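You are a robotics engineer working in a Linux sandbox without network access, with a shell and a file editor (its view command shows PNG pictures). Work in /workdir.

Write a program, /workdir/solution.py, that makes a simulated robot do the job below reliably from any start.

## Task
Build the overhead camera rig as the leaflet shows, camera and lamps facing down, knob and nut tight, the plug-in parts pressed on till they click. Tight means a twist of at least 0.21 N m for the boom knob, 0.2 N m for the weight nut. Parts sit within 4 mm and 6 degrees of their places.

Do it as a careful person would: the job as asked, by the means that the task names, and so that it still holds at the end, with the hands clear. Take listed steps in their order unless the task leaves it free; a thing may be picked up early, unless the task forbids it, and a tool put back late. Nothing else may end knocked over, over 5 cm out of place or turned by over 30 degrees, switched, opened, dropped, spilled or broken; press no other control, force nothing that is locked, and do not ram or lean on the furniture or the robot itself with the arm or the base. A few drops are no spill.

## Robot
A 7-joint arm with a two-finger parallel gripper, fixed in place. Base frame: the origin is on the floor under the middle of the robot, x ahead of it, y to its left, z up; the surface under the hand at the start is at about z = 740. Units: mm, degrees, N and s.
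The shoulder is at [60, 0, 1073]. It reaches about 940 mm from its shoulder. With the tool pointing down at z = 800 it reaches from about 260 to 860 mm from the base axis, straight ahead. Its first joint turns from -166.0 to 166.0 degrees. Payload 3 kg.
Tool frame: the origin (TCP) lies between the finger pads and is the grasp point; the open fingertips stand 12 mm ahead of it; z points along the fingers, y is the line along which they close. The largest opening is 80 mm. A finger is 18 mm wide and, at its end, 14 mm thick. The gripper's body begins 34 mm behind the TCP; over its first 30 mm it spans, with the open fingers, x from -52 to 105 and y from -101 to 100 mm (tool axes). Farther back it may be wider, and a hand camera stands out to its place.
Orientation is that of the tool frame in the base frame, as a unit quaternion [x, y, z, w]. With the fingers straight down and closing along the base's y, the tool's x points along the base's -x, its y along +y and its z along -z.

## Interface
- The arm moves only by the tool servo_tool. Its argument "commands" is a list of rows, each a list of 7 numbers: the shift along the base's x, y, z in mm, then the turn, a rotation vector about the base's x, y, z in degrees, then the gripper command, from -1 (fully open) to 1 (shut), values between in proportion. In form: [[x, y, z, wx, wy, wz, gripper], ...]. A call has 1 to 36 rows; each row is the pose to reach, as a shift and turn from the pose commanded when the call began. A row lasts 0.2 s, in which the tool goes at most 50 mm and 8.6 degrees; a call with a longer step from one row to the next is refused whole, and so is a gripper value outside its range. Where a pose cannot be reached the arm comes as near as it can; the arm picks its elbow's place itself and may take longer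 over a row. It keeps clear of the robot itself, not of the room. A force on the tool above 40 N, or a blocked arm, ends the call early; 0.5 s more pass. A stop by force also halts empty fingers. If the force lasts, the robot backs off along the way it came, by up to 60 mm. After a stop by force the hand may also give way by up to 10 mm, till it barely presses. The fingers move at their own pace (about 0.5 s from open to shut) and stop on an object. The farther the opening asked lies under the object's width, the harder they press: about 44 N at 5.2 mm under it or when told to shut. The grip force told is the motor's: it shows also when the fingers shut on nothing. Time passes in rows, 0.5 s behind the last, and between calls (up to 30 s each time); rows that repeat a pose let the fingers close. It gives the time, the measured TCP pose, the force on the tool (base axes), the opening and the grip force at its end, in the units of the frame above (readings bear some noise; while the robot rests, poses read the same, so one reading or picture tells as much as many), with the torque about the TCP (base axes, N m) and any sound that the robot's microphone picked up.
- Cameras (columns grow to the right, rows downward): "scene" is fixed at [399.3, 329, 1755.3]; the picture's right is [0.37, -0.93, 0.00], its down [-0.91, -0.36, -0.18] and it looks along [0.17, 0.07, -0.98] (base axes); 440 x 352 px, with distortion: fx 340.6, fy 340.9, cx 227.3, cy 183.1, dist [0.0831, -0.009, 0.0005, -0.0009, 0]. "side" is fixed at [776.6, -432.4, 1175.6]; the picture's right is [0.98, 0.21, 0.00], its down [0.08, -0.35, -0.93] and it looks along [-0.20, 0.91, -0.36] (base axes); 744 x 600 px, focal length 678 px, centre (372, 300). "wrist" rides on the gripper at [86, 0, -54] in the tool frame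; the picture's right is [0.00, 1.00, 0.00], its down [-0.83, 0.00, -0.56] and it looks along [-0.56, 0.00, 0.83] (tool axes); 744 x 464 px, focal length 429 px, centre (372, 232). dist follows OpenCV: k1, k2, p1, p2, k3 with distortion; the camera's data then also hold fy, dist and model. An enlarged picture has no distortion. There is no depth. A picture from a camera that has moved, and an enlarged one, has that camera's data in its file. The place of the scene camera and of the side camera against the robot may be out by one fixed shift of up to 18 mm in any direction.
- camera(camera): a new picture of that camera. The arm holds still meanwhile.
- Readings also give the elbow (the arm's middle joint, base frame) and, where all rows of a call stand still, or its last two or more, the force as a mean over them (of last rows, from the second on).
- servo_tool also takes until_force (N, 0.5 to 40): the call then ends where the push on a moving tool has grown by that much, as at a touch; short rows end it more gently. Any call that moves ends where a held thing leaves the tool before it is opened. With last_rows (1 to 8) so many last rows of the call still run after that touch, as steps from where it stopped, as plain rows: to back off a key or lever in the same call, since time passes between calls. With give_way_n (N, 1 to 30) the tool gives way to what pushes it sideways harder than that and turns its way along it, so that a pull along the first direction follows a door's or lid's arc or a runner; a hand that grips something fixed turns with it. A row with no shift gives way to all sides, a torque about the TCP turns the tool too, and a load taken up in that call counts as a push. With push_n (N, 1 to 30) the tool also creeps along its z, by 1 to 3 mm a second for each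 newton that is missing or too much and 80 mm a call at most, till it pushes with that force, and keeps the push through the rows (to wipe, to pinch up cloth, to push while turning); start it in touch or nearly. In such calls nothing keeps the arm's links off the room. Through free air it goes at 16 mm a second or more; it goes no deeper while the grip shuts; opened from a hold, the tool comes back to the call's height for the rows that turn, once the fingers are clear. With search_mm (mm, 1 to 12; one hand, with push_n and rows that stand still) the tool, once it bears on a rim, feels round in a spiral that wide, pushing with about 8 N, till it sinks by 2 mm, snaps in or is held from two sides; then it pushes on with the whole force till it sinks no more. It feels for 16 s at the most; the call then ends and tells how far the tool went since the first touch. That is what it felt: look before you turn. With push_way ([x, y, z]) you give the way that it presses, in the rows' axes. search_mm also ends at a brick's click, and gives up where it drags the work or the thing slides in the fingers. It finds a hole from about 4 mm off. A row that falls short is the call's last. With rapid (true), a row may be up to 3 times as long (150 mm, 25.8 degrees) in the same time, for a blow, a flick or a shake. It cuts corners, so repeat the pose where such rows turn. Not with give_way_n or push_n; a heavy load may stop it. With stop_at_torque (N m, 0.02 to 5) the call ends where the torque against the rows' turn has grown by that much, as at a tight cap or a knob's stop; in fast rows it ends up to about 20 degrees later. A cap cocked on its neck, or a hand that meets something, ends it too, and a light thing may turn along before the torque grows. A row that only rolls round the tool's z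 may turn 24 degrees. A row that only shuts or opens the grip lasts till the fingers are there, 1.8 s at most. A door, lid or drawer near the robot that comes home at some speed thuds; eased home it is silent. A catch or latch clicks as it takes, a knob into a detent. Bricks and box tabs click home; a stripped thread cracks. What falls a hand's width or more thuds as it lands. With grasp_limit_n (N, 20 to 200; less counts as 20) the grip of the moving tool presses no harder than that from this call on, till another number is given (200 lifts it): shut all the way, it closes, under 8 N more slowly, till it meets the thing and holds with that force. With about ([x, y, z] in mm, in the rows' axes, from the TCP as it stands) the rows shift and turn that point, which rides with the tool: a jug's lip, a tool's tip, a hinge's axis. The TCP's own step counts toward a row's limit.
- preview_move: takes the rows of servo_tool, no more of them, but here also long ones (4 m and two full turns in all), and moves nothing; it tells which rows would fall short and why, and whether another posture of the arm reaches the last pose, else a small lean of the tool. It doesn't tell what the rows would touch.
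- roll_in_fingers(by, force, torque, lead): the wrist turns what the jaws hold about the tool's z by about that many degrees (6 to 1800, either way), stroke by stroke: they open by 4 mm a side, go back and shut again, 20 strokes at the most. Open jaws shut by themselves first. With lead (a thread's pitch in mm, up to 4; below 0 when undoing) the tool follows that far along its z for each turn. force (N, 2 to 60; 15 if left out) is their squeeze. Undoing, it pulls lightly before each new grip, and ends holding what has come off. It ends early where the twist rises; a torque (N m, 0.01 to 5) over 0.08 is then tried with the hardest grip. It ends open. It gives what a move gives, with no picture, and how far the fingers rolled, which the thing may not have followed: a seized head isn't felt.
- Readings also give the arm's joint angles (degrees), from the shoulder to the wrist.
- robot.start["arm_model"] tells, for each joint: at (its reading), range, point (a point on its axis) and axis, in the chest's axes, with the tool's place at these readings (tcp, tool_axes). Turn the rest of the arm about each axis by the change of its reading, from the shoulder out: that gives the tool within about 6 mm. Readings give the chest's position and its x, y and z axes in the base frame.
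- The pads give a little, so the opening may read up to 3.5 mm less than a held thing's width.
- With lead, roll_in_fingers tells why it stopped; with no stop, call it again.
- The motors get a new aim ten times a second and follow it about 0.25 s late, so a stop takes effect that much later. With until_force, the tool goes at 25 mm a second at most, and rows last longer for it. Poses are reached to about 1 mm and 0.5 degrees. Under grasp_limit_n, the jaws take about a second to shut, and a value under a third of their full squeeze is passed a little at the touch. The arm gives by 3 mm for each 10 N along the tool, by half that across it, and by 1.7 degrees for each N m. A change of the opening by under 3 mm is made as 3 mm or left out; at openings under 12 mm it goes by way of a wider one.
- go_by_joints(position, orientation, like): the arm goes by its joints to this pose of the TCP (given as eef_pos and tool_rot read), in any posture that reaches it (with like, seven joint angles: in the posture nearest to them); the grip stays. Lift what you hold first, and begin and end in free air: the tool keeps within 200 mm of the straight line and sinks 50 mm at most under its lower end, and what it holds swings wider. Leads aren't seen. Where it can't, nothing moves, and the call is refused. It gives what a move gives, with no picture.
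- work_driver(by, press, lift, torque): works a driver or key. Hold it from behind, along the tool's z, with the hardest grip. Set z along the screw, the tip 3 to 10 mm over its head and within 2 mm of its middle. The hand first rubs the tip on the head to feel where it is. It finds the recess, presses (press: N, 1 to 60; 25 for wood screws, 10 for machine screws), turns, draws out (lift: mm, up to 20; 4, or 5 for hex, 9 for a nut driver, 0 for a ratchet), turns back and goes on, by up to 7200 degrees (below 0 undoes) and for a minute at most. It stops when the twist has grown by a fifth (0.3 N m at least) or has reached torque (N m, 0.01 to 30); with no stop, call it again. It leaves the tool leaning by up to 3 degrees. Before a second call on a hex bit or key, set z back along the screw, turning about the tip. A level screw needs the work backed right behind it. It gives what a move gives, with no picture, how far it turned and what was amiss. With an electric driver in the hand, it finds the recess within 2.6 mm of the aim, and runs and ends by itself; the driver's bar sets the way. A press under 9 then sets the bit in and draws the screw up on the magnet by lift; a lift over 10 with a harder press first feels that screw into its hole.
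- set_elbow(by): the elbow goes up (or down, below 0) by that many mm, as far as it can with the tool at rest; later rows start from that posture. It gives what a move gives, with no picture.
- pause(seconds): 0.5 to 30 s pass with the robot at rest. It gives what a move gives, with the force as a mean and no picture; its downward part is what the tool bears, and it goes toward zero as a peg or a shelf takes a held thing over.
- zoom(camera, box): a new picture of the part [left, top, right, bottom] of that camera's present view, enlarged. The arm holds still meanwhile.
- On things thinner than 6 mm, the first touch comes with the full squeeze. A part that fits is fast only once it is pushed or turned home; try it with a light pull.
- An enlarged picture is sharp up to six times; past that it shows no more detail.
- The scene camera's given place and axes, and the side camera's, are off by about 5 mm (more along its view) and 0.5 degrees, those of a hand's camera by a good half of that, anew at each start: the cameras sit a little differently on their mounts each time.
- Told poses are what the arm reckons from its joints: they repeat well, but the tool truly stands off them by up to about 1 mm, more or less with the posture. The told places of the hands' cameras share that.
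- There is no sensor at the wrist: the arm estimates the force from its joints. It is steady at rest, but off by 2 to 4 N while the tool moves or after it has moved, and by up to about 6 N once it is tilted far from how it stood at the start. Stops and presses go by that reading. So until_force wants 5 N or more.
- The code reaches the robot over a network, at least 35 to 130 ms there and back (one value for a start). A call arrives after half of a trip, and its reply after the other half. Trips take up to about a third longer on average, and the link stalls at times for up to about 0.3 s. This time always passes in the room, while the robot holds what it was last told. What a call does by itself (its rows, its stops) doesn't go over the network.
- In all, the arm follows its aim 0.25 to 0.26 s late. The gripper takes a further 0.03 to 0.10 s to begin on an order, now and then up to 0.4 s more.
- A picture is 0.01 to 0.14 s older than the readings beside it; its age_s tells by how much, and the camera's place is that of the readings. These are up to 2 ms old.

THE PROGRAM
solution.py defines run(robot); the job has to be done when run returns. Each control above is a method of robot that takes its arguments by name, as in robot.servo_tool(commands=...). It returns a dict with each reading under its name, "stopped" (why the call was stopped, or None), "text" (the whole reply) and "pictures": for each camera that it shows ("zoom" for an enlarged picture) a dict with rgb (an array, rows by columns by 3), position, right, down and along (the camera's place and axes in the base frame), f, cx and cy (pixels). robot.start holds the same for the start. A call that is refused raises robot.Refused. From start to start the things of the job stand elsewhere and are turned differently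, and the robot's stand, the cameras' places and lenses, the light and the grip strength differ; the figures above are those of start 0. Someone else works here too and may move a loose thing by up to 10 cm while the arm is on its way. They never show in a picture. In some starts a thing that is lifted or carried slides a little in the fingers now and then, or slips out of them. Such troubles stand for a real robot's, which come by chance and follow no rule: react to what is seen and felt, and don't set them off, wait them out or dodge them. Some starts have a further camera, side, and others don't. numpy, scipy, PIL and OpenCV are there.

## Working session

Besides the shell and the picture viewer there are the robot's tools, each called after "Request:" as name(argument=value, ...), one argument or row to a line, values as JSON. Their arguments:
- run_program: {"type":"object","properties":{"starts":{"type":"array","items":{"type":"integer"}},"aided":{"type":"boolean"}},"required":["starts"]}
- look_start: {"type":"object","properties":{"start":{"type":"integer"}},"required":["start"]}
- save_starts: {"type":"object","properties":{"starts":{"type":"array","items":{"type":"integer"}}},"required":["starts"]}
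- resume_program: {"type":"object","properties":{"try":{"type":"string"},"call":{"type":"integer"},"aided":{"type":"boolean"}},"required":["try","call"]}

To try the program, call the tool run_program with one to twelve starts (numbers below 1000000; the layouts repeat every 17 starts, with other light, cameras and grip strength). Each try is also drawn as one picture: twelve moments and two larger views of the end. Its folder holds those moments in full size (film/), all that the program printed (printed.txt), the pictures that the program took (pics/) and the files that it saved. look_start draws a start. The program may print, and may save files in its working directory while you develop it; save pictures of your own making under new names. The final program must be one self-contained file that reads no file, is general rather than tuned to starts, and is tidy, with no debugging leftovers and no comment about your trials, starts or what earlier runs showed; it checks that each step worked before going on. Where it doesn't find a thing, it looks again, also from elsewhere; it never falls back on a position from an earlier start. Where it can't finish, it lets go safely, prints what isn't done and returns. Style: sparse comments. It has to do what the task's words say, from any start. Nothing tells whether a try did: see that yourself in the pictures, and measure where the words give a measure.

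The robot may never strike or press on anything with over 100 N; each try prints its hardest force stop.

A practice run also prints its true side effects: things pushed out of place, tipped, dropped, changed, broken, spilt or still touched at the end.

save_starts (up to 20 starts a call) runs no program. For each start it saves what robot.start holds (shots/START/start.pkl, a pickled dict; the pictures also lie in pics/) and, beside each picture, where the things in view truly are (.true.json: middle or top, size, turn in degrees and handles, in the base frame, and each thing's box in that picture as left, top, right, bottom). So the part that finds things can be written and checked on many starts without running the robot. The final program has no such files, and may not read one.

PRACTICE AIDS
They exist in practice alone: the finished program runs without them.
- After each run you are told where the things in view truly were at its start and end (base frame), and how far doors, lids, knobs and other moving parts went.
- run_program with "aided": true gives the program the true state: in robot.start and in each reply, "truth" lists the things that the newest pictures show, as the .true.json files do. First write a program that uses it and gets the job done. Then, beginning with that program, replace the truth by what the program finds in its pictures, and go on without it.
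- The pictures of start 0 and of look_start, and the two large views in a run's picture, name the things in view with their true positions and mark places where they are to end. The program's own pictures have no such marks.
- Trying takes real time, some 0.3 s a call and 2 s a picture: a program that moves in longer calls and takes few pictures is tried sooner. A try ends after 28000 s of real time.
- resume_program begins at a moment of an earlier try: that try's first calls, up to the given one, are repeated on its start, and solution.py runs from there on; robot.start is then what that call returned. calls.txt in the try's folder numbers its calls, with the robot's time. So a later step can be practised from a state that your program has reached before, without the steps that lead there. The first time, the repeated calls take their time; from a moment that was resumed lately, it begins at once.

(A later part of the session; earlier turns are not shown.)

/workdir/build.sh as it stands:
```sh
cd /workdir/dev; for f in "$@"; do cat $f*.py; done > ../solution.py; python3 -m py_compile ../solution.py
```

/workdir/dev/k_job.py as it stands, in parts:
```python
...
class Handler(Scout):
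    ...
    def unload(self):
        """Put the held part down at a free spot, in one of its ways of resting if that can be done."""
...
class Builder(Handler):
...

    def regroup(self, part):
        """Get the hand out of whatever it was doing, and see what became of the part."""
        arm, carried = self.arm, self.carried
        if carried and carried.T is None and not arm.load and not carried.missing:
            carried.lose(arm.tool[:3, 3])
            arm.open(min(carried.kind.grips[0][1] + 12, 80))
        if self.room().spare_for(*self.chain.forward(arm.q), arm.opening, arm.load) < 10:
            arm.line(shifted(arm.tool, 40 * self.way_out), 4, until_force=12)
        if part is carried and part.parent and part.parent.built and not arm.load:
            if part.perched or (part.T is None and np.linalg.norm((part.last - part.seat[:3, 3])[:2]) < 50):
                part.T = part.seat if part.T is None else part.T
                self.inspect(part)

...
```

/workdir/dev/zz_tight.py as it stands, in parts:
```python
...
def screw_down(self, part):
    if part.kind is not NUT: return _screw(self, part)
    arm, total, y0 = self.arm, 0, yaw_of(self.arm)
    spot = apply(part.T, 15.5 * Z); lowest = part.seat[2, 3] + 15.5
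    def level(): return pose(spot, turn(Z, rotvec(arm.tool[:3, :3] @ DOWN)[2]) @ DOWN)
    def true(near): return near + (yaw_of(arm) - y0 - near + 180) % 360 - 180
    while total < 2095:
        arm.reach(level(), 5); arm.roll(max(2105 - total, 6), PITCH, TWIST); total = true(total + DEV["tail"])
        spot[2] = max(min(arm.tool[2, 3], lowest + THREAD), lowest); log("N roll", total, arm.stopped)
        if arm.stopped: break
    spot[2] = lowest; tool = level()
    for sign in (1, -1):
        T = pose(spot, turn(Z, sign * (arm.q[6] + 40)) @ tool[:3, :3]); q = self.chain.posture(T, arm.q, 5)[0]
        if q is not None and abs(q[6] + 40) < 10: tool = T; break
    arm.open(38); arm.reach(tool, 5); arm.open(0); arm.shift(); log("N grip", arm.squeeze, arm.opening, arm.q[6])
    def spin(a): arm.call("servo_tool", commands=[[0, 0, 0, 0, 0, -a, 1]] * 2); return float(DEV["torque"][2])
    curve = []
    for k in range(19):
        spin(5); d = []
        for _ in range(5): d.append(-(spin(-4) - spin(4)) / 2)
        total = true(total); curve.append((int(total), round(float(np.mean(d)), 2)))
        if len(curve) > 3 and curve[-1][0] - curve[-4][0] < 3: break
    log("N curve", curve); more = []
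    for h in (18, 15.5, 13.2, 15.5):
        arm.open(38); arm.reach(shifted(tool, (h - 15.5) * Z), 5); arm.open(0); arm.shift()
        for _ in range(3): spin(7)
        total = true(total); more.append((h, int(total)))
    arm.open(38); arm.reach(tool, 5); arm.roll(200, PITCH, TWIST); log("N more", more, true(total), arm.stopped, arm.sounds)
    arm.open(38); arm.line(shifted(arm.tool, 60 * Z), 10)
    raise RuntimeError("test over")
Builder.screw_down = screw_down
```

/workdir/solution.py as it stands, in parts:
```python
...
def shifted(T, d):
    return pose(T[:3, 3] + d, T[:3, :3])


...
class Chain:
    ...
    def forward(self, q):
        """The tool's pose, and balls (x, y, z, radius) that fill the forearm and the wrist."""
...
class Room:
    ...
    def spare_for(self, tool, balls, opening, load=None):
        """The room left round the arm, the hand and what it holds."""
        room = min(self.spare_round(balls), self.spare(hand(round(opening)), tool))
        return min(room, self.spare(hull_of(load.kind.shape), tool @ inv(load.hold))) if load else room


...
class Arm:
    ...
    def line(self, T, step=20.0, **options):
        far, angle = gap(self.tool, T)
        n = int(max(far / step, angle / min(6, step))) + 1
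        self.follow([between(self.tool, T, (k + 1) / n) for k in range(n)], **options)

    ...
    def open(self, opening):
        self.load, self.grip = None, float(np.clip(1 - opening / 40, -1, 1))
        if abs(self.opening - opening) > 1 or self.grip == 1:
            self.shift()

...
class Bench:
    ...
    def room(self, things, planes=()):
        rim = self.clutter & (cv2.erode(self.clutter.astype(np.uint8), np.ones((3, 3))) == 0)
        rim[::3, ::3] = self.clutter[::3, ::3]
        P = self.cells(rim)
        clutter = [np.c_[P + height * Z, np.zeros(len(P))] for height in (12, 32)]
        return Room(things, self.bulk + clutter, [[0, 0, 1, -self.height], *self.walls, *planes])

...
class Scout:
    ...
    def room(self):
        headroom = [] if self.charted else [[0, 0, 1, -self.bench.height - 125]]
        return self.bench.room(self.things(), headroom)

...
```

Request:
run_program(
  starts=[155,222,191,206,160,163,209,219],
  aided=true,
)

```text
start 155: the program ran to its end; ended at 923 s after 526 calls; force stops 0; side effects: rig nut is still touched; picture: runs/047_start155/film.png
truly, at the start (base frame, mm): rig base middle [638.0, -125.0, 761.0], turned -90.0 degrees; boom arm middle [758.0, -252.0, 768.0], turned -90.0 degrees; counterweight middle [622.0, -336.0, 745.0], turned 76.0 degrees; counterweight middle [702.0, -3.0, 745.0], turned 15.0 degrees; counterweight middle [783.0, 28.0, 745.0], turned -11.0 degrees; small camera middle [410.0, -385.0, 761.0], turned -18.0 degrees; puck lamp middle [605.0, -11.0, 755.0], turned 35.0 degrees; puck lamp middle [537.0, 163.0, 755.0], turned 64.0 degrees; thick pole middle [532.0, -73.0, 753.0], turned 83.0 degrees; thin pole middle [868.0, 106.0, 796.0], turned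 -92.0 degrees; boom knob middle [677.0, 110.0, 749.0], turned -116.0 degrees; weight nut middle [545.0, 57.0, 748.0], turned 34.0 degrees; camera battery middle [804.0, -81.0, 749.0], turned 124.0 degrees; plug-in microphone middle [561.0, -270.0, 750.0], turned 14.0 degrees; foam windshield middle [514.0, -409.0, 755.0], turned 153.0 degrees
truly, at the end (base frame, mm): rig base middle [638.0, -125.0, 761.0], turned -90.0 degrees; boom arm middle [597.0, -125.0, 953.0], turned 180.0 degrees; counterweight middle [708.0, -125.0, 964.0], turned 135.0 degrees; counterweight middle [708.0, -125.0, 944.0], turned -72.0 degrees; counterweight middle [709.0, -125.0, 954.0], turned 158.0 degrees; small camera middle [410.0, -385.0, 761.0], turned -18.0 degrees; puck lamp middle [605.0, -11.0, 755.0], turned 35.0 degrees; puck lamp middle [537.0, 163.0, 755.0], turned 64.0 degrees; thick pole middle [638.0, -125.0, 813.0], turned -90.0 degrees; thin pole middle [638.0, -125.0, 902.0], turned 90.0 degrees; boom knob middle [638.0, -125.0, 954.0], turned -63.0 degrees; weight nut middle [417.0, -180.0, 1143.0], turned -23.0 degrees; camera battery middle [804.0, -81.0, 749.0], turned 124.0 degrees; plug-in microphone middle [561.0, -270.0, 750.0], turned 14.0 degrees; foam windshield middle [514.0, -409.0, 755.0], turned 153.0 degrees
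Stopped: roll_in_fingers was refused: 2105 is not a number from -1800 to 1800.
Not done: weight nut, camera, battery, lamp, lamp, microphone, windshield

start 222: the program ran to its end; ended at 1104 s after 621 calls; force stops 0; side effects: rig nut is still touched; picture: runs/047_start222/film.png
truly, at the start (base frame, mm): rig base middle [646.0, 520.0, 761.0], turned 152.0 degrees; boom arm middle [822.0, 324.0, 768.0], turned -44.0 degrees; counterweight middle [432.0, 587.0, 745.0], turned -31.0 degrees; counterweight middle [448.0, 473.0, 745.0], turned -50.0 degrees; counterweight middle [374.0, 450.0, 745.0], turned -141.0 degrees; small camera middle [502.0, 247.0, 761.0], turned -83.0 degrees; puck lamp middle [382.0, 543.0, 755.0], turned -32.0 degrees; puck lamp middle [582.0, 647.0, 755.0], turned 13.0 degrees; thick pole middle [348.0, 351.0, 753.0], turned -34.0 degrees; thin pole middle [499.0, 565.0, 796.0], turned -51.0 degrees; boom knob middle [762.0, 174.0, 749.0], turned 107.0 degrees; weight nut middle [687.0, 184.0, 748.0], turned -127.0 degrees; camera battery middle [535.0, 333.0, 749.0], turned 133.0 degrees; plug-in microphone middle [659.0, 63.0, 750.0], turned -88.0 degrees; foam windshield middle [797.0, 131.0, 755.0], turned -125.0 degrees
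truly, at the end (base frame, mm): rig base middle [720.0, -53.0, 761.0], turned 104.0 degrees; boom arm middle [710.0, -13.0, 953.0], turned 104.0 degrees; counterweight middle [737.0, -121.0, 964.0], turned 83.0 degrees; counterweight middle [737.0, -122.0, 944.0], turned -3.0 degrees; counterweight middle [737.0, -121.0, 954.0], turned 68.0 degrees; small camera middle [502.0, 247.0, 761.0], turned -83.0 degrees; puck lamp middle [382.0, 543.0, 755.0], turned -32.0 degrees; puck lamp middle [582.0, 647.0, 755.0], turned 13.0 degrees; thick pole middle [720.0, -53.0, 813.0], turned -75.0 degrees; thin pole middle [720.0, -53.0, 902.0], turned -75.0 degrees; boom knob middle [720.0, -53.0, 954.0], turned 170.0 degrees; weight nut middle [441.0, 116.0, 1143.0], turned -37.0 degrees; camera battery middle [535.0, 333.0, 749.0], turned 133.0 degrees; plug-in microphone middle [601.0, 264.0, 750.0], turned -124.0 degrees; foam windshield middle [797.0, 131.0, 755.0], turned -125.0 degrees
Stopped: roll_in_fingers was refused: 2105 is not a number from -1800 to 1800.
Not done: weight nut, camera, battery, lamp, lamp, microphone, windshield

start 191: the program ran to its end; ended at 1078 s after 608 calls; force stops 0; side effects: rig nut is still touched; picture: runs/047_start191/film.png
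truly, at the start (base frame, mm): rig base middle [626.0, -127.0, 761.0], turned -91.0 degrees; boom arm middle [766.0, -260.0, 768.0], turned -91.0 degrees; counterweight middle [462.0, -72.0, 745.0], turned 123.0 degrees; counterweight middle [454.0, 23.0, 745.0], turned -17.0 degrees; counterweight middle [610.0, 7.0, 745.0], turned -135.0 degrees; small camera middle [670.0, -476.0, 761.0], turned 96.0 degrees; puck lamp middle [536.0, 62.0, 755.0], turned -100.0 degrees; puck lamp middle [699.0, 125.0, 755.0], turned -5.0 degrees; thick pole middle [414.0, 126.0, 753.0], turned -44.0 degrees; thin pole middle [619.0, 130.0, 796.0], turned -63.0 degrees; boom knob middle [493.0, -142.0, 749.0], turned 93.0 degrees; weight nut middle [777.0, -49.0, 748.0], turned -4.0 degrees; camera battery middle [589.0, -246.0, 749.0], turned 80.0 degrees; plug-in microphone middle [559.0, -392.0, 750.0], turned 135.0 degrees; foam windshield middle [834.0, -425.0, 755.0], turned -26.0 degrees
truly, at the end (base frame, mm): rig base middle [626.0, -127.0, 761.0], turned -91.0 degrees; boom arm middle [585.0, -127.0, 953.0], turned 179.0 degrees; counterweight middle [697.0, -128.0, 954.0], turned 46.0 degrees; counterweight middle [697.0, -128.0, 964.0], turned 132.0 degrees; counterweight middle [696.0, -127.0, 944.0], turned -166.0 degrees; small camera middle [670.0, -476.0, 761.0], turned 96.0 degrees; puck lamp middle [536.0, 62.0, 755.0], turned -100.0 degrees; puck lamp middle [699.0, 125.0, 755.0], turned -5.0 degrees; thick pole middle [626.0, -127.0, 813.0], turned -90.0 degrees; thin pole middle [626.0, -127.0, 902.0], turned 90.0 degrees; boom knob middle [627.0, -127.0, 954.0], turned 14.0 degrees; weight nut middle [425.0, -158.0, 1144.0], turned 77.0 degrees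; camera battery middle [589.0, -246.0, 749.0], turned 80.0 degrees; plug-in microphone middle [559.0, -392.0, 750.0], turned 135.0 degrees; foam windshield middle [353.0, -506.0, 755.0], turned 124.0 degrees
Stopped: roll_in_fingers was refused: 2105 is not a number from -1800 to 1800.
Not done: weight nut, camera, battery, lamp, lamp, microphone, windshield

start 206: the program ran to its end; ended at 935 s after 519 calls; force stops 0; side effects: none; picture: runs/047_start206/film.png
truly, at the start (base frame, mm): rig base middle [638.0, -125.0, 761.0], turned -90.0 degrees; boom arm middle [758.0, -252.0, 768.0], turned -90.0 degrees; counterweight middle [622.0, -336.0, 745.0], turned 76.0 degrees; counterweight middle [702.0, -3.0, 745.0], turned 15.0 degrees; counterweight middle [783.0, 28.0, 745.0], turned -11.0 degrees; small camera middle [410.0, -385.0, 761.0], turned -18.0 degrees; puck lamp middle [605.0, -11.0, 755.0], turned 35.0 degrees; puck lamp middle [537.0, 163.0, 755.0], turned 64.0 degrees; thick pole middle [532.0, -73.0, 753.0], turned 83.0 degrees; thin pole middle [868.0, 106.0, 796.0], turned -92.0 degrees; boom knob middle [677.0, 110.0, 749.0], turned -116.0 degrees; weight nut middle [545.0, 57.0, 748.0], turned 34.0 degrees; camera battery middle [804.0, -81.0, 749.0], turned 124.0 degrees; plug-in microphone middle [561.0, -270.0, 750.0], turned 14.0 degrees; foam windshield middle [514.0, -409.0, 755.0], turned 153.0 degrees
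truly, at the end (base frame, mm): rig base middle [660.0, -122.0, 761.0], turned -88.0 degrees; boom arm middle [619.0, -123.0, 953.0], turned -178.0 degrees; counterweight middle [731.0, -120.0, 964.0], turned -142.0 degrees; counterweight middle [731.0, -120.0, 944.0], turned -65.0 degrees; counterweight middle [731.0, -120.0, 954.0], turned -67.0 degrees; small camera middle [410.0, -385.0, 761.0], turned -18.0 degrees; puck lamp middle [605.0, -11.0, 755.0], turned 35.0 degrees; puck lamp middle [537.0, 163.0, 755.0], turned 64.0 degrees; thick pole middle [660.0, -122.0, 813.0], turned -88.0 degrees; thin pole middle [661.0, -122.0, 902.0], turned 92.0 degrees; boom knob middle [661.0, -122.0, 954.0], turned 32.0 degrees; weight nut middle [731.0, -120.0, 985.0], turned 48.0 degrees; camera battery middle [804.0, -81.0, 749.0], turned 124.0 degrees; plug-in microphone middle [561.0, -270.0, 750.0], turned 14.0 degrees; foam windshield middle [514.0, -409.0, 755.0], turned 153.0 degrees; leaflet middle [947.0, -142.0, 882.0], turned -89.0 degrees
Stopped: roll_in_fingers was refused: 2105 is not a number from -1800 to 1800.
Not done: weight nut, camera, battery, lamp, lamp, microphone, windshield

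start 160: the program ran to its end; ended at 1081 s after 576 calls; force stops 0; side effects: rig nut is still touched; picture: runs/047_start160/film.png
truly, at the start (base frame, mm): rig base middle [588.0, 286.0, 761.0], turned 51.0 degrees; boom arm middle [810.0, 354.0, 768.0], turned -47.0 degrees; counterweight middle [418.0, 192.0, 745.0], turned 39.0 degrees; counterweight middle [483.0, 384.0, 745.0], turned 114.0 degrees; counterweight middle [671.0, 472.0, 745.0], turned 4.0 degrees; small camera middle [845.0, 37.0, 761.0], turned -11.0 degrees; puck lamp middle [417.0, 558.0, 755.0], turned -48.0 degrees; puck lamp middle [394.0, 490.0, 755.0], turned -163.0 degrees; thick pole middle [583.0, 539.0, 753.0], turned -164.0 degrees; thin pole middle [474.0, 587.0, 796.0], turned -76.0 degrees; boom knob middle [926.0, 167.0, 749.0], turned 86.0 degrees; weight nut middle [324.0, 358.0, 748.0], turned -71.0 degrees; camera battery middle [800.0, 162.0, 749.0], turned -172.0 degrees; plug-in microphone middle [607.0, 111.0, 750.0], turned -90.0 degrees; foam windshield middle [647.0, 194.0, 755.0], turned -68.0 degrees
truly, at the end (base frame, mm): rig base middle [588.0, 286.0, 761.0], turned 50.0 degrees; boom arm middle [562.0, 254.0, 953.0], turned -130.0 degrees; counterweight middle [633.0, 340.0, 954.0], turned 117.0 degrees; counterweight middle [633.0, 340.0, 944.0], turned -150.0 degrees; counterweight middle [633.0, 340.0, 964.0], turned -50.0 degrees; small camera middle [845.0, 37.0, 761.0], turned -11.0 degrees; puck lamp middle [417.0, 558.0, 755.0], turned -48.0 degrees; puck lamp middle [394.0, 490.0, 755.0], turned -163.0 degrees; thick pole middle [588.0, 286.0, 813.0], turned -40.0 degrees; thin pole middle [588.0, 286.0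, 902.0], turned 140.0 degrees; boom knob middle [588.0, 286.0, 954.0], turned -131.0 degrees; weight nut middle [450.0, 80.0, 1143.0], turned -53.0 degrees; camera battery middle [800.0, 162.0, 749.0], turned -172.0 degrees; plug-in microphone middle [607.0, 111.0, 750.0], turned -90.0 degrees; foam windshield middle [647.0, 194.0, 755.0], turned -68.0 degrees
Stopped: roll_in_fingers was refused: 2105 is not a number from -1800 to 1800.
Not done: weight nut, camera, battery, lamp, lamp, microphone, windshield

start 163: the program ran to its end; ended at 1017 s after 593 calls; force stops 0; side effects: rig nut is still touched; picture: runs/047_start163/film.png
truly, at the start (base frame, mm): rig base middle [648.0, -225.0, 761.0], turned -93.0 degrees; boom arm middle [612.0, -396.0, 768.0], turned 178.0 degrees; counterweight middle [635.0, 35.0, 745.0], turned 35.0 degrees; counterweight middle [618.0, -49.0, 745.0], turned 162.0 degrees; counterweight middle [829.0, -366.0, 745.0], turned 8.0 degrees; small camera middle [532.0, -101.0, 761.0], turned -4.0 degrees; puck lamp middle [778.0, 64.0, 755.0], turned 2.0 degrees; puck lamp middle [790.0, -139.0, 755.0], turned -42.0 degrees; thick pole middle [719.0, -61.0, 753.0], turned 171.0 degrees; thin pole middle [833.0, -19.0, 796.0], turned -67.0 degrees; boom knob middle [700.0, -568.0, 749.0], turned 141.0 degrees; weight nut middle [540.0, -5.0, 748.0], turned 138.0 degrees; camera battery middle [517.0, -165.0, 749.0], turned 37.0 degrees; plug-in microphone middle [775.0, -443.0, 750.0], turned 45.0 degrees; foam windshield middle [567.0, -522.0, 755.0], turned -4.0 degrees
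truly, at the end (base frame, mm): rig base middle [647.0, -225.0, 761.0], turned -97.0 degrees; boom arm middle [642.0, -266.0, 953.0], turned -98.0 degrees; counterweight middle [657.0, -155.0, 954.0], turned 133.0 degrees; counterweight middle [656.0, -155.0, 944.0], turned 85.0 degrees; counterweight middle [657.0, -155.0, 964.0], turned 179.0 degrees; small camera middle [532.0, -101.0, 761.0], turned -4.0 degrees; puck lamp middle [778.0, 64.0, 755.0], turned 2.0 degrees; puck lamp middle [790.0, -139.0, 755.0], turned -42.0 degrees; thick pole middle [647.0, -225.0, 813.0], turned -97.0 degrees; thin pole middle [647.0, -224.0, 902.0], turned 83.0 degrees; boom knob middle [647.0, -224.0, 954.0], turned 22.0 degrees; weight nut middle [399.0, -212.0, 1143.0], turned 166.0 degrees; camera battery middle [517.0, -165.0, 749.0], turned 37.0 degrees; plug-in microphone middle [417.0, -263.0, 750.0], turned 113.0 degrees; foam windshield middle [567.0, -522.0, 755.0], turned -4.0 degrees
Stopped: roll_in_fingers was refused: 2105 is not a number from -1800 to 1800.
Not done: weight nut, camera, battery, lamp, lamp, microphone, windshield

start 209: the program ran to its end; ended at 877 s after 511 calls; force stops 0; side effects: rig nut is still touched; picture: runs/047_start209/film.png
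truly, at the start (base frame, mm): rig base middle [765.0, -23.0, 761.0], turned -68.0 degrees; boom arm middle [755.0, -262.0, 768.0], turned -90.0 degrees; counterweight middle [618.0, 19.0, 745.0], turned -132.0 degrees; counterweight middle [364.0, 44.0, 745.0], turned 17.0 degrees; counterweight middle [553.0, 98.0, 745.0], turned 92.0 degrees; small camera middle [584.0, -72.0, 761.0], turned 129.0 degrees; puck lamp middle [713.0, 179.0, 755.0], turned -27.0 degrees; puck lamp middle [835.0, 138.0, 755.0], turned -173.0 degrees; thick pole middle [531.0, 219.0, 753.0], turned -164.0 degrees; thin pole middle [705.0, 116.0, 796.0], turned -69.0 degrees; boom knob middle [541.0, -235.0, 749.0], turned 119.0 degrees; weight nut middle [640.0, 108.0, 748.0], turned 91.0 degrees; camera battery middle [516.0, -374.0, 749.0], turned -178.0 degrees; plug-in microphone middle [460.0, -83.0, 750.0], turned 51.0 degrees; foam windshield middle [662.0, -491.0, 755.0], turned -147.0 degrees
truly, at the end (base frame, mm): rig base middle [765.0, -23.0, 761.0], turned -68.0 degrees; boom arm middle [780.0, -62.0, 953.0], turned -69.0 degrees; counterweight middle [739.0, 42.0, 944.0], turned 9.0 degrees; counterweight middle [739.0, 42.0, 964.0], turned 98.0 degrees; counterweight middle [739.0, 42.0, 954.0], turned 94.0 degrees; small camera middle [584.0, -72.0, 761.0], turned 129.0 degrees; puck lamp middle [713.0, 179.0, 755.0], turned -27.0 degrees; puck lamp middle [835.0, 138.0, 755.0], turned -173.0 degrees; thick pole middle [765.0, -23.0, 813.0], turned -158.0 degrees; thin pole middle [765.0, -23.0, 902.0], turned 112.0 degrees; boom knob middle [765.0, -23.0, 954.0], turned -170.0 degrees; weight nut middle [398.0, -212.0, 1145.0], turned 49.0 degrees; camera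 battery middle [516.0, -374.0, 749.0], turned -178.0 degrees; plug-in microphone middle [460.0, -83.0, 750.0], turned 51.0 degrees; foam windshield middle [662.0, -491.0, 755.0], turned -147.0 degrees
Stopped: roll_in_fingers was refused: 2105 is not a number from -1800 to 1800.
Not done: weight nut, camera, battery, lamp, lamp, microphone, windshield

start 219: the program ran to its end; ended at 962 s after 531 calls; force stops 0; side effects: rig nut is still touched; picture: runs/047_start219/film.png
truly, at the start (base frame, mm): rig base middle [638.0, -75.0, 761.0], turned -90.0 degrees; boom arm middle [758.0, -202.0, 768.0], turned -90.0 degrees; counterweight middle [567.0, 40.0, 745.0], turned 58.0 degrees; counterweight middle [490.0, 60.0, 745.0], turned -79.0 degrees; counterweight middle [790.0, 50.0, 745.0], turned -165.0 degrees; small camera middle [451.0, -163.0, 761.0], turned -74.0 degrees; puck lamp middle [604.0, 132.0, 755.0], turned -33.0 degrees; puck lamp middle [738.0, 147.0, 755.0], turned -34.0 degrees; thick pole middle [702.0, 24.0, 753.0], turned 131.0 degrees; thin pole middle [687.0, 248.0, 796.0], turned -92.0 degrees; boom knob middle [690.0, -420.0, 749.0], turned 9.0 degrees; weight nut middle [533.0, -145.0, 748.0], turned 105.0 degrees; camera battery middle [476.0, -31.0, 749.0], turned 53.0 degrees; plug-in microphone middle [586.0, -257.0, 750.0], turned -34.0 degrees; foam windshield middle [792.0, -361.0, 755.0], turned -7.0 degrees
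truly, at the end (base frame, mm): rig base middle [646.0, -148.0, 761.0], turned -90.0 degrees; boom arm middle [647.0, -106.0, 953.0], turned 90.0 degrees; counterweight middle [647.0, -218.0, 944.0], turned -136.0 degrees; counterweight middle [647.0, -219.0, 964.0], turned 161.0 degrees; counterweight middle [647.0, -218.0, 954.0], turned 149.0 degrees; small camera middle [451.0, -163.0, 761.0], turned -74.0 degrees; puck lamp middle [604.0, 132.0, 755.0], turned -33.0 degrees; puck lamp middle [738.0, 147.0, 755.0], turned -34.0 degrees; thick pole middle [646.0, -148.0, 813.0], turned -90.0 degrees; thin pole middle [646.0, -148.0, 902.0], turned 0.0 degrees; boom knob middle [646.0, -148.0, 954.0], turned 90.0 degrees; weight nut middle [442.0, -114.0, 1143.0], turned 87.0 degrees; camera battery middle [476.0, -31.0, 749.0], turned 53.0 degrees; plug-in microphone middle [586.0, -257.0, 750.0], turned -34.0 degrees; foam windshield middle [792.0, -361.0, 755.0], turned -7.0 degrees
Stopped: roll_in_fingers was refused: 2105 is not a number from -1800 to 1800.
Not done: weight nut, camera, battery, lamp, lamp, microphone, windshield
```

```bash
cd /workdir && cp final_v3.py solution.py; tail -22 runs/047_start155/log.txt | cut -c1-220; tail -22 runs/047_start155/calls.txt | tr '\n' ';'; ls runs/047_start155/*.jpg | tail -3
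```

```text
851|110 TROUBLE roll_in_fingers was refused: 2105 is not a number from -1800 to 1800 [ 708. -125.  993.] 39.1 0.0
857|113 track 0.75 [0.3 0.1]
857|113 aim 0.71 [-0.3  0.3 -0.9] [ 0.  -0.1  0.4]
857|113 judge weight nut 0.84 0.9 [0.4 0.3 7.8] 1.0 False
864|113 TROUBLE roll_in_fingers was refused: 2105 is not a number from -1800 to 1800 [ 708. -124.  993.] 39.1 0.1
870|116 track 0.76 [0.2 0. ]
870|116 aim 0.78 [-0.2  0.3 -0.7] [ 0.  -0.1  0.6]
870|116 judge weight nut 0.82 0.9 [0.4 0.3 7.5] 0.7 False
877|116 TROUBLE roll_in_fingers was refused: 2105 is not a number from -1800 to 1800 [ 709. -124.  992.] 39.1 0.1
883|119 track 0.76 [0.3 0. ]
883|119 aim 0.81 [-0.2  0.3 -0.6] [ 0.  -0.1  0.5]
883|119 judge weight nut 0.82 0.9 [0.3 0.3 7.5] 0.8 False
890|119 TROUBLE roll_in_fingers was refused: 2105 is not a number from -1800 to 1800 [ 708. -125.  992.] 39.1 0.0
896|122 track 0.76 [0.5 0.1]
896|122 aim 0.8 [-0.   0.2 -0.2] [ 0.  -0.   0.3]
896|122 judge weight nut 0.82 0.89 [0.  0.5 7.1] 0.6 False
903|122 TROUBLE roll_in_fingers was refused: 2105 is not a number from -1800 to 1800 [ 708. -124.  993.] 39.1 0.0
909|125 track 0.76 [0.2 0.1]
909|125 aim 0.8 [-0.2  0.3 -0.7] [ 0.  -0.1  0.4]
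909|125 judge weight nut 0.85 0.9 [0.3 0.4 7.3] 1.2 False
916|125 TROUBLE roll_in_fingers was refused: 2105 is not a number from -1800 to 1800 [ 708. -124.  992.] 39.1 0.0
923|126 END cpu 93
495 896.1 s servo_tool;496 896.1 s camera;497 898.1 s servo_tool;498 898.1 s camera;499 900.5 s servo_tool;500 901.7 s servo_tool;501 902.8 s servo_tool;502 906.0 s servo_tool;503 906.1 s camera;504 907.6 s servo_tool;505 907.6 s camera;506 909.0 s servo_tool;507 909.1 s camera;508 911.0 s servo_tool;509 911.1 s camera;510 913.6 s servo_tool;511 914.8 s servo_tool;512 916.0 s servo_tool;513 917.5 s servo_tool;514 919.6 s servo_tool;515 922.7 s servo_tool;516 922.8 s camera;runs/047_start155/v124.jpg
runs/047_start155/v125.jpg
runs/047_start155/v126.jpg
```

```bash
cd /workdir && cat dev/j_eyes.py
```

```text
TABLE = 740.0
# The share of a model's edges that the pictures must bear out.
AGREE = 0.42
# Turn from the middle, distance and outward lean of the hand for looking over the table.
NEAR_ROW, FAR_ROW = [(-18, 400, -12), (18, 400, -12)], [(20, 520, 5), (0, 520, 5), (-20, 520, 5)]
FURTHER_ROWS = [[(-42, 500, 0), (-40, 380, -20), (0, 370, -28)], [(40, 380, -20), (42, 500, 0), (8, 620, -15)]]


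class Scout:
    """Moves the arm about and keeps track of where things are."""

    def __init__(self, robot):
        self.arm, self.parts = Arm(robot), parts_list()
        self.chain, self.base = self.arm.chain, self.parts[0]
        self.charted, self.trail, self.mirages = False, [], []
        scene = camera_of(robot.start["pictures"]["scene"])
        self.bench = Bench(TABLE, scene[:3, 3] + scene[:3, 2] * (TABLE - scene[2, 3]) / scene[2, 2])

    def things(self, *without):
        return [part.item for part in self.parts if part.T is not None and part not in without]

    def rig(self, *without):
        return [part.item for part in self.parts if part.built and part not in without]

    def bearing(self, point):
        return np.degrees(np.arctan2(*(point - self.chain.shoulder)[1::-1]))

    def room(self):
        headroom = [] if self.charted else [[0, 0, 1, -self.bench.height - 125]]
        return self.bench.room(self.things(), headroom)

    def look(self):
        view = self.arm.look()
        if self.arm.load:
            view.blinds.append((self.arm.load.kind.shape, view.tool @ inv(self.arm.load.hold)))
        return view

    def travel(self, tool, like=None):
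        """Go through free air to a pose, or close to it."""
        arm = self.arm
        goal, strain = self.chain.posture(tool, like, 5)
        way = strain < 20 and find_way(self.chain, self.room(), [arm.q, goal], arm.opening, arm.load, self.trail)
        if not way:
            raise NoWay("there is no free way for the arm")
        self.trail = [arm.q, *(q for q, _ in way)]
        for start, (end, speed) in zip(self.trail, way):
            steps = np.linspace(start, end, int(np.abs(end - start)[:3].max()) // 45 + 2)
            for leg in zip(steps, steps[1:]):
                arm.swing(*leg, speed)
        if max(gap(arm.tool, tool)) > 1.5:
            log("travel off", np.round(gap(arm.tool, tool), 1), arm.q, goal)  # DEV
            arm.line(tool)

    def look_from(self, tools, like=None):
        """Views from those of the poses that the arm gets to."""
        views = []
        for tool in tools:
            try:
                self.travel(tool, like)
            except NoWay:
                continue
            views.append(self.look())
        return views

    def overlook(self, stations, middle):
        tools = []
        if not self.arm.load:
            self.arm.open(0)
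        for swing, far, outward in stations:
            R = turn(Z, self.bearing(middle) + swing)
            height = 410 + (self.arm.load.kind.shape.radius if self.arm.load else 0)
            spot = np.r_[self.chain.shoulder[:2], self.bench.height + height] + far * R[:, 0]
            tools.append(pose(spot, R @ turn(Y, -outward) @ DOWN))
        return self.look_from(tools)

    def circle(self, point, angles, distances=(230, 290, 360)):
        """Views of a point from several sides, each given by a turn and an outward lean of the hand."""
        room, tools = self.room(), []
        for swing, outward in angles:
            for share, far in itertools.product((1, 0.6), distances):
                R = turn(Z, self.bearing(point) + swing * share) @ turn(Y, -outward) @ DOWN
                tool = pose(point - R @ apply(self.arm.mount, far * Z), R)
                q, strain = self.chain.posture(tool)
                if strain < 8 and room.spare_for(*self.chain.forward(q), self.arm.opening, self.arm.load) > 12:
                    tools.append(tool)
                    break
        return self.look_from(tools)

    def identify(self, kind, views, tumbled=False):
        """Give the parts of a kind whose places are unknown the best sightings in the views."""
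        bench, wanted = self.bench, [part for part in self.parts if part.kind is kind and part.T is None]
        others, rests, found = self.things() + bench.boards, kind.rests if tumbled else kind.rests[:1], []
        for k, rest in enumerate(rests if wanted else ()):
            rest = shifted(rest, bench.height * Z)
            seen = sight(kind, [rest], views, others, bench.centre, len(wanted) + (6 if tumbled else 2))
            if tumbled and self.base.T is not None:
                around = [item for item in others if item[0] is not BASE.shape]
                raised = sight(kind, [shifted(rest, 20 * Z)], views, around, bench.centre, 3, "black")
                seen += [(m, T) for m, T in raised if gap(T @ pose(kind.shape.middle), self.base.T)[0] < 75]
            found += [(mark - 0.03 * (k > 0) - self.doubt(apply(T, kind.shape.middle)), T) for mark, T in seen]
        log("identify", kind.name, sorted((round(m, 2) for m, T in found), reverse=True)[:5])  # DEV
        for mark, T in sorted(found, key=lambda f: -f[0]):
            inner = kind.shape.middle + 0.35 * (kind.shape.cloud - kind.shape.middle)
            taken = any(shape.depth(apply(inv(U) @ T, inner)).max() > 0 for shape, U in self.things())
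            if wanted and mark > (0.32 if tumbled else 0.38) and not taken:
                part = wanted.pop(0)
                part.T, part.missing = T, False

    def doubt(self, spot):
        """What speaks against a sighting: the table was never bare there, or a close look found nothing."""
        refuted = any(np.linalg.norm(spot - mirage) < 20 for mirage in self.mirages)
        return 0.2 * refuted + 0.15 * (self.charted and not self.bench.bare[self.bench.cell(spot)])

    def survey(self):
        """Find the leaflet and the parts, and learn how the camera sits on the hand."""
        arm, bench, views, leaflet = self.arm, self.bench, [], None
        arm.line(shifted(arm.tool, max(bench.height + 410 - arm.tool[2, 3], 0) * Z), 40)
        for stations in (NEAR_ROW + FAR_ROW, *FURTHER_ROWS):
            views += self.overlook(stations, bench.centre)
            if not bench.boards and (leaflet := find_leaflet(views[2:], bench.height)):
                bench.add_leaflet(*leaflet)
            self.base.T = self.sight_base(views)
            if leaflet and self.base.T is not None:
                break
        else:
            raise Trouble("the leaflet or the base is not to be seen")
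        close = self.circle(apply(self.base.T, 20 * Z), [(-75, -10), (0, -30), (0, 8), (75, -10)])
        self.calibrate(views, close, 2.0)
        for kind in (BOOM, THICK, CAMERA, KNOB, BATTERY, WINDSHIELD, WEIGHT, LAMP, NUT, MICROPHONE, THIN):
            self.identify(kind, views)
        bench.chart(views, self.things())
        for part in self.parts:
            if part.T is None and not part.missing:
                with contextlib.suppress(Trouble):
                    self.search(part)
        self.charted, rise = True, 0
        with contextlib.suppress(Trouble):
            rise = self.touch_table() - bench.height
        bench.height += rise
        for part in self.parts:
            part.T = None if part.T is None else shifted(part.T, rise * Z)
        self.calibrate(views, close, 0.3)

    def calibrate(self, views, close, doubt):
        for _ in range(3):
            self.base.T = polish(BASE, self.base.T, close or views, [], (3, 1.5, 0.7), range(0, 90, 10))[1]
            self.arm.mount = calibrated(self.arm.mount, self.base.T, views + close, self.bench.height, doubt)
            for view in views + close:
                view.remount(self.arm.mount)

    def touch_table(self):
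        """The table's height as the fingertips feel it."""
        arm = self.arm
        for spot in parking_spots(self.bench, self.chain.shoulder, self.things(), CAMERA, self.base.T[:3, 3]):
            tool = pose(spot + 12 * Z, turn(Z, self.bearing(spot)) @ DOWN)
            q = self.chain.posture(tool)[0]
            if q is not None and self.room().spare_for(shifted(tool, 8 * Z), self.chain.forward(q)[1], 0) > 5:
                self.travel(shifted(tool, 25 * Z))
                arm.line(shifted(tool, 7 * Z), 5)
                arm.line(shifted(tool, -8 * Z), 0.6, until_force=6)
                height, touched = arm.tool[2, 3] - 12, arm.stopped
                log("table", height, arm.force, touched)  # DEV
                arm.line(shifted(tool, 40 * Z))
                if touched and abs(height - self.bench.height) < 5:
                    return height
        return self.bench.height

    def search(self, part):
        """Look round a part's last place, then over the whole table, till it is seen."""
        views = []
        for stations in (None, NEAR_ROW + FAR_ROW, *FURTHER_ROWS):
            if stations:
                views += self.overlook(stations, self.bench.centre)
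            elif part.last is not None:
                spot = np.r_[part.last[:2], self.bench.height]
                views += self.circle(spot, [(-60, -5), (0, -25), (60, -5)], (330, 400, 470))
            if views:
                if self.base.built and self.track(views, 16) < AGREE and stations:
                    self.find_rig(views)
                self.refresh(views)
                self.spot(views)
            if part.T is not None:
                return
        for other in self.parts:
            other.missing = other.T is None

    def spot(self, views):
        """Pick out the lost parts in the views, and check each sighting from close by."""
        for _ in range(3):
            lost = [part for part in self.parts if part.T is None]
            for kind in dict.fromkeys(part.kind for part in lost):
                self.identify(kind, views, tumbled=True)
            if all([self.study(part) for part in lost if part.T is not None]):
                return

    def study(self, part):
        """See from close by how a part lies that may have tumbled; False if it isn't there."""
        shape, near = part.kind.shape, 110 + 1.5 * part.kind.shape.radius
        middle = apply(part.T, shape.middle)
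        views = self.circle(middle, [(-65, 5), (0, 5), (65, 5)], near + np.r_[0, 50, 120, 200])
        if len(views) > 1 and part is not self.base:
            T, edge = attitude(part.kind, part.T, views, self.things(part))
            height = apply(T, shape.corners)[:, 2].min() - self.bench.height
            log("study", part.kind.name, round(edge, 2), T[2, :3], round(height, 1), apply(T, shape.middle))  # DEV
            part.T = shifted(T, -height * Z * (height < 2))
            if edge < 0.33:
                self.mirages.append(middle)
                part.lose(middle)
                return False
        part.T = part.oriented(part.T)
        self.bench.claim(*part.item)
        return True

    def sight_base(self, views):
        """The base's pose on the table, or None; with the camera's place in doubt it may seem higher or lower."""
        bench, others = self.bench, [p.item for p in self.parts[1:] if p.T is not None and not p.built]
        rests = [shifted(BASE.rests[0], (bench.height + rise) * Z) for rise in (0, -6, 6)]
        found = sight(BASE, rests, views, others + bench.boards, bench.centre, 3)
        mark, T = max(found, key=lambda f: f[0], default=(0, None))
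        log("identify base", sorted((round(float(m), 2) for m, T in found), reverse=True)[:5])  # DEV
        return shifted(T, (bench.height - T[2, 3]) * Z) if mark > 0.3 else None

    def find_rig(self, views):
        """Find the base anew, and with it all that is built on it."""
        if (T := self.sight_base(views)) is not None:
            self.shift_rig(nearest_alike(BASE, T, self.base.T) @ inv(self.base.T))
            self.bench.claim(*self.base.item)
        self.track(views, 40)

    def confirm_rig(self, views):
        if self.track(views) < AGREE + 0.1 and self.track(views, 16) < AGREE:
            self.find_rig(self.overlook(NEAR_ROW + FAR_ROW, self.bench.centre))
            raise Trouble("the rig is not where it was")

    def shift_rig(self, D):
        for part in self.parts:
            if part.built or part.perched:
                part.T = D @ part.T

    def refresh(self, views, *without):
        """Forget the places of loose parts that should show in the views and don't."""
        for part in self.parts:
            if part.T is not None and not (part.built or part.perched) and part not in without:
                others, kind = self.things(part), part.kind
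                shown = [v for v in views if v.sees(apply(part.T, kind.shape.corners), others).mean() > 0.85]
                if shown:
                    edge, T = polish(kind, part.T, shown, others, (2, 1))
                    paint = match(kind, T, uncovered(shown, others))
                    if edge * np.sqrt(paint) < 0.27 and edge < 0.7:
                        log("gone", kind.name, edge, paint)  # DEV
                        part.lose(part.T[:3, 3])

    def track(self, views, doubt=0):
        """Fit the rig, which may have turned by some degrees, to the views; gives the share of edges that agree."""
        fits = []
        for angle in range(-doubt, doubt + 1, 8) if self.rig() else ():
            start = nudged(np.eye(4), np.r_[0, 0, 0, 0, 0, angle], self.base.T[:3, 3])
            sigmas = (6, 3, 1.5, 0.8) if doubt else (2.5, 1.2, 0.6)
            D, score = fit([(s, start @ T) for s, T in self.rig()], views, (3, 3, 0.5, 0.05, 0.05, 2), (), sigmas)
            fits.append((score - abs(angle) / 1000, D @ start))
        score, D = max(fits, key=lambda f: f[0], default=(0, None))
        log("track", round(score, 2), D is None or np.round(gap(D @ self.base.T, self.base.T), 1))  # DEV
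        if score > AGREE:
            self.shift_rig(D)
        return score

    def examine(self, part, views):
        """Fit a part that is not built in to close views."""
        kind, others = part.kind, self.things(part)
        if part.perched:
            D, edge = fit([part.item], views, (2, 2, 2, 3, 3, 4), others, (2, 1, 0.5))
            T = D @ part.T
        else:
            lying = abs(part.T[2, 2]) < 0.7
            turns = [0] + [-10, 10] * bool(lying or kind.symmetry) + [180] * bool(lying and kind.shape.size[2] > 45)
            edge, T = polish(kind, part.T, views, others, (3, 1.5, 0.7, 0.4), turns)
        paint = match(kind, T, uncovered(views, others))
        log("examine", kind.name, round(edge, 2), round(paint, 2), np.round(gap(T, part.T), 1))  # DEV
        if edge < (0.3 if paint > 0.3 else 0.6):
            part.lose(part.T[:3, 3])
            raise Trouble(f"the {kind.name} is not where it was")
        part.T = nearest_alike(kind, T, part.T)

    def gauge(self, views):
        """Measure how the held part sits in the fingers; False if the pictures leave it in doubt."""
        load = self.arm.load
        views = [view.at(np.eye(4)) for view in views]
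        for view in views:
            del view.blinds[1:]
        shape, about = load.kind.shape, (np.zeros(3), 250)
        T = np.diag([1, min((self.arm.opening + 1) / shape.size[1], 1) if load.kind.soft else 1, 1, 1]) @ inv(load.hold)
        D, firm = fit([(shape, T)], views, (0.8, 0.4, 0.3, 0.3, 0.8, 0.6), (), (1, 0.5, 0.3), within=about)
        down = unit(-self.arm.tool[2, :3] * (1, 0, 1))
        best, axes = (firm + 0.06, D), np.c_[np.cross(Y, down), Y, down]
        for slide, swing in ((0, 0), (4, 0), (8, 0), (14, 0), (2, -9), (2, 9)):
            start = nudged(np.eye(4), np.r_[slide * down, 0, swing, 0], np.zeros(3))
            slack = (0.5, 0.3, 2, 0.5, 1, 1) if load.kind.soft else (3, 0.5, 3, 0.5, 6, 1)
            D, score = fit([(shape, start @ T)], views, slack, (), (2, 1, 0.5, 0.3), axes, about)
            best = max(best, (score, D @ start), key=lambda b: b[0])
        log("gauge", round(firm, 2), round(best[0], 2), best[1][:3, 3], rotvec(best[1]))  # DEV
        if best[0] > AGREE + 0.08:
            load.hold = load.hold @ inv(best[1])
        elif best[0] < AGREE - 0.06 and not load.kind.soft:
            load.astray = True
            raise Trouble(f"the {load.kind.name} has turned in the fingers")
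        return best[0] > AGREE + 0.08

    def lookouts(self, view, tool, q, point, target):
        """Two poses near the given one, turned the same, from which a target's edges near a point show well."""
        side, room, options = unit(tool[:3, 1] * (1, 1, 0)), self.room(), []
        for ahead, aside, up in itertools.product((-35, 0, 35), (-50, -25, 0, 25, 50), (8, 35)):
            T = shifted(tool, ahead * np.cross(side, Z) + aside * side + up * Z)
            there, strain = self.chain.posture(T, q, 5)
            if strain < 12 and room.spare_for(*self.chain.forward(there), self.arm.opening, self.arm.load) > 3:
                moved = view.at(T)
                P = moved.edges(*target.item, self.rig(target))[0]
                shown = np.exp(-np.sum((P - point) ** 2, axis=1) / 35 ** 2).sum()
                options.append((shown / np.linalg.norm(moved.eye - point), unit(moved.eye - point), T))
        if not options:
            return [tool]
        first = max(options, key=lambda o: o[0])
        second = max(options, key=lambda o: o[0] * min(np.linalg.norm(o[1] - first[1]), 0.45))
        return sorted((first[2], second[2]), key=lambda T: gap(T, self.arm.tool)[0])
```

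```bash
cd /workdir && python3 - <<'E'
import os
os.chdir('/workdir/dev')
s=open('k_job.py').read()
a='''        if self.room().spare_for(*self.chain.forward(arm.q), arm.opening, arm.load) < 10:
            arm.line(shifted(arm.tool, 40 * self.way_out), 4, until_force=12)
        if part is carried'''
assert s.count(a)==1
s=s.replace(a,'''        self.back_out()
        if part is carried''')
a='''    def regroup(self, part):
'''
s=s.replace(a,'''    def back_out(self):
        arm = self.arm
        if self.room().spare_for(*self.chain.forward(arm.q), arm.opening, arm.load) < 10:
            arm.line(shifted(arm.tool, 40 * self.way_out), 4, until_force=12)

'''+a)
a='''        with contextlib.suppress(Trouble):
            if self.arm.load:
                self.unload()
'''
assert s.count(a)==1
s=s.replace(a,'''        with contextlib.suppress(Trouble):
            self.back_out()
            if self.arm.load:
                self.unload()
''')
open('k_job.py','w').write(s)
t=open('zz_tight.py').read()
t=t.replace("max(2105 - total, 6)","float(np.clip(2105 - total, 6, 1800))")
t=t.replace('''    arm.open(38); arm.line(shifted(arm.tool, 60 * Z), 10)
    raise''','''    arm.open(38); part.T = part.seat
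    raise''')
open('zz_tight.py','w').write(t)
E
sh build.sh a_ b_ c_ d_k e_ f_ g_ h_ i_ j_ k_ z_d zz_ && python3 -c "import ast;ast.parse(open('/workdir/solution.py').read())"; tail -32 solution.py | head -14
```

```text
_screw = Builder.screw_down
def screw_down(self, part):
    if part.kind is not NUT: return _screw(self, part)
    arm, total, y0 = self.arm, 0, yaw_of(self.arm)
    spot = apply(part.T, 15.5 * Z); lowest = part.seat[2, 3] + 15.5
    def level(): return pose(spot, turn(Z, rotvec(arm.tool[:3, :3] @ DOWN)[2]) @ DOWN)
    def true(near): return near + (yaw_of(arm) - y0 - near + 180) % 360 - 180
    while total < 2095:
        arm.reach(level(), 5); arm.roll(float(np.clip(2105 - total, 6, 1800)), PITCH, TWIST); total = true(total + DEV["tail"])
        spot[2] = max(min(arm.tool[2, 3], lowest + THREAD), lowest); log("N roll", total, arm.stopped)
        if arm.stopped: break
    spot[2] = lowest; tool = level()
    for sign in (1, -1):
        T = pose(spot, turn(Z, sign * (arm.q[6] + 40)) @ tool[:3, :3]); q = self.chain.posture(T, arm.q, 5)[0]
```

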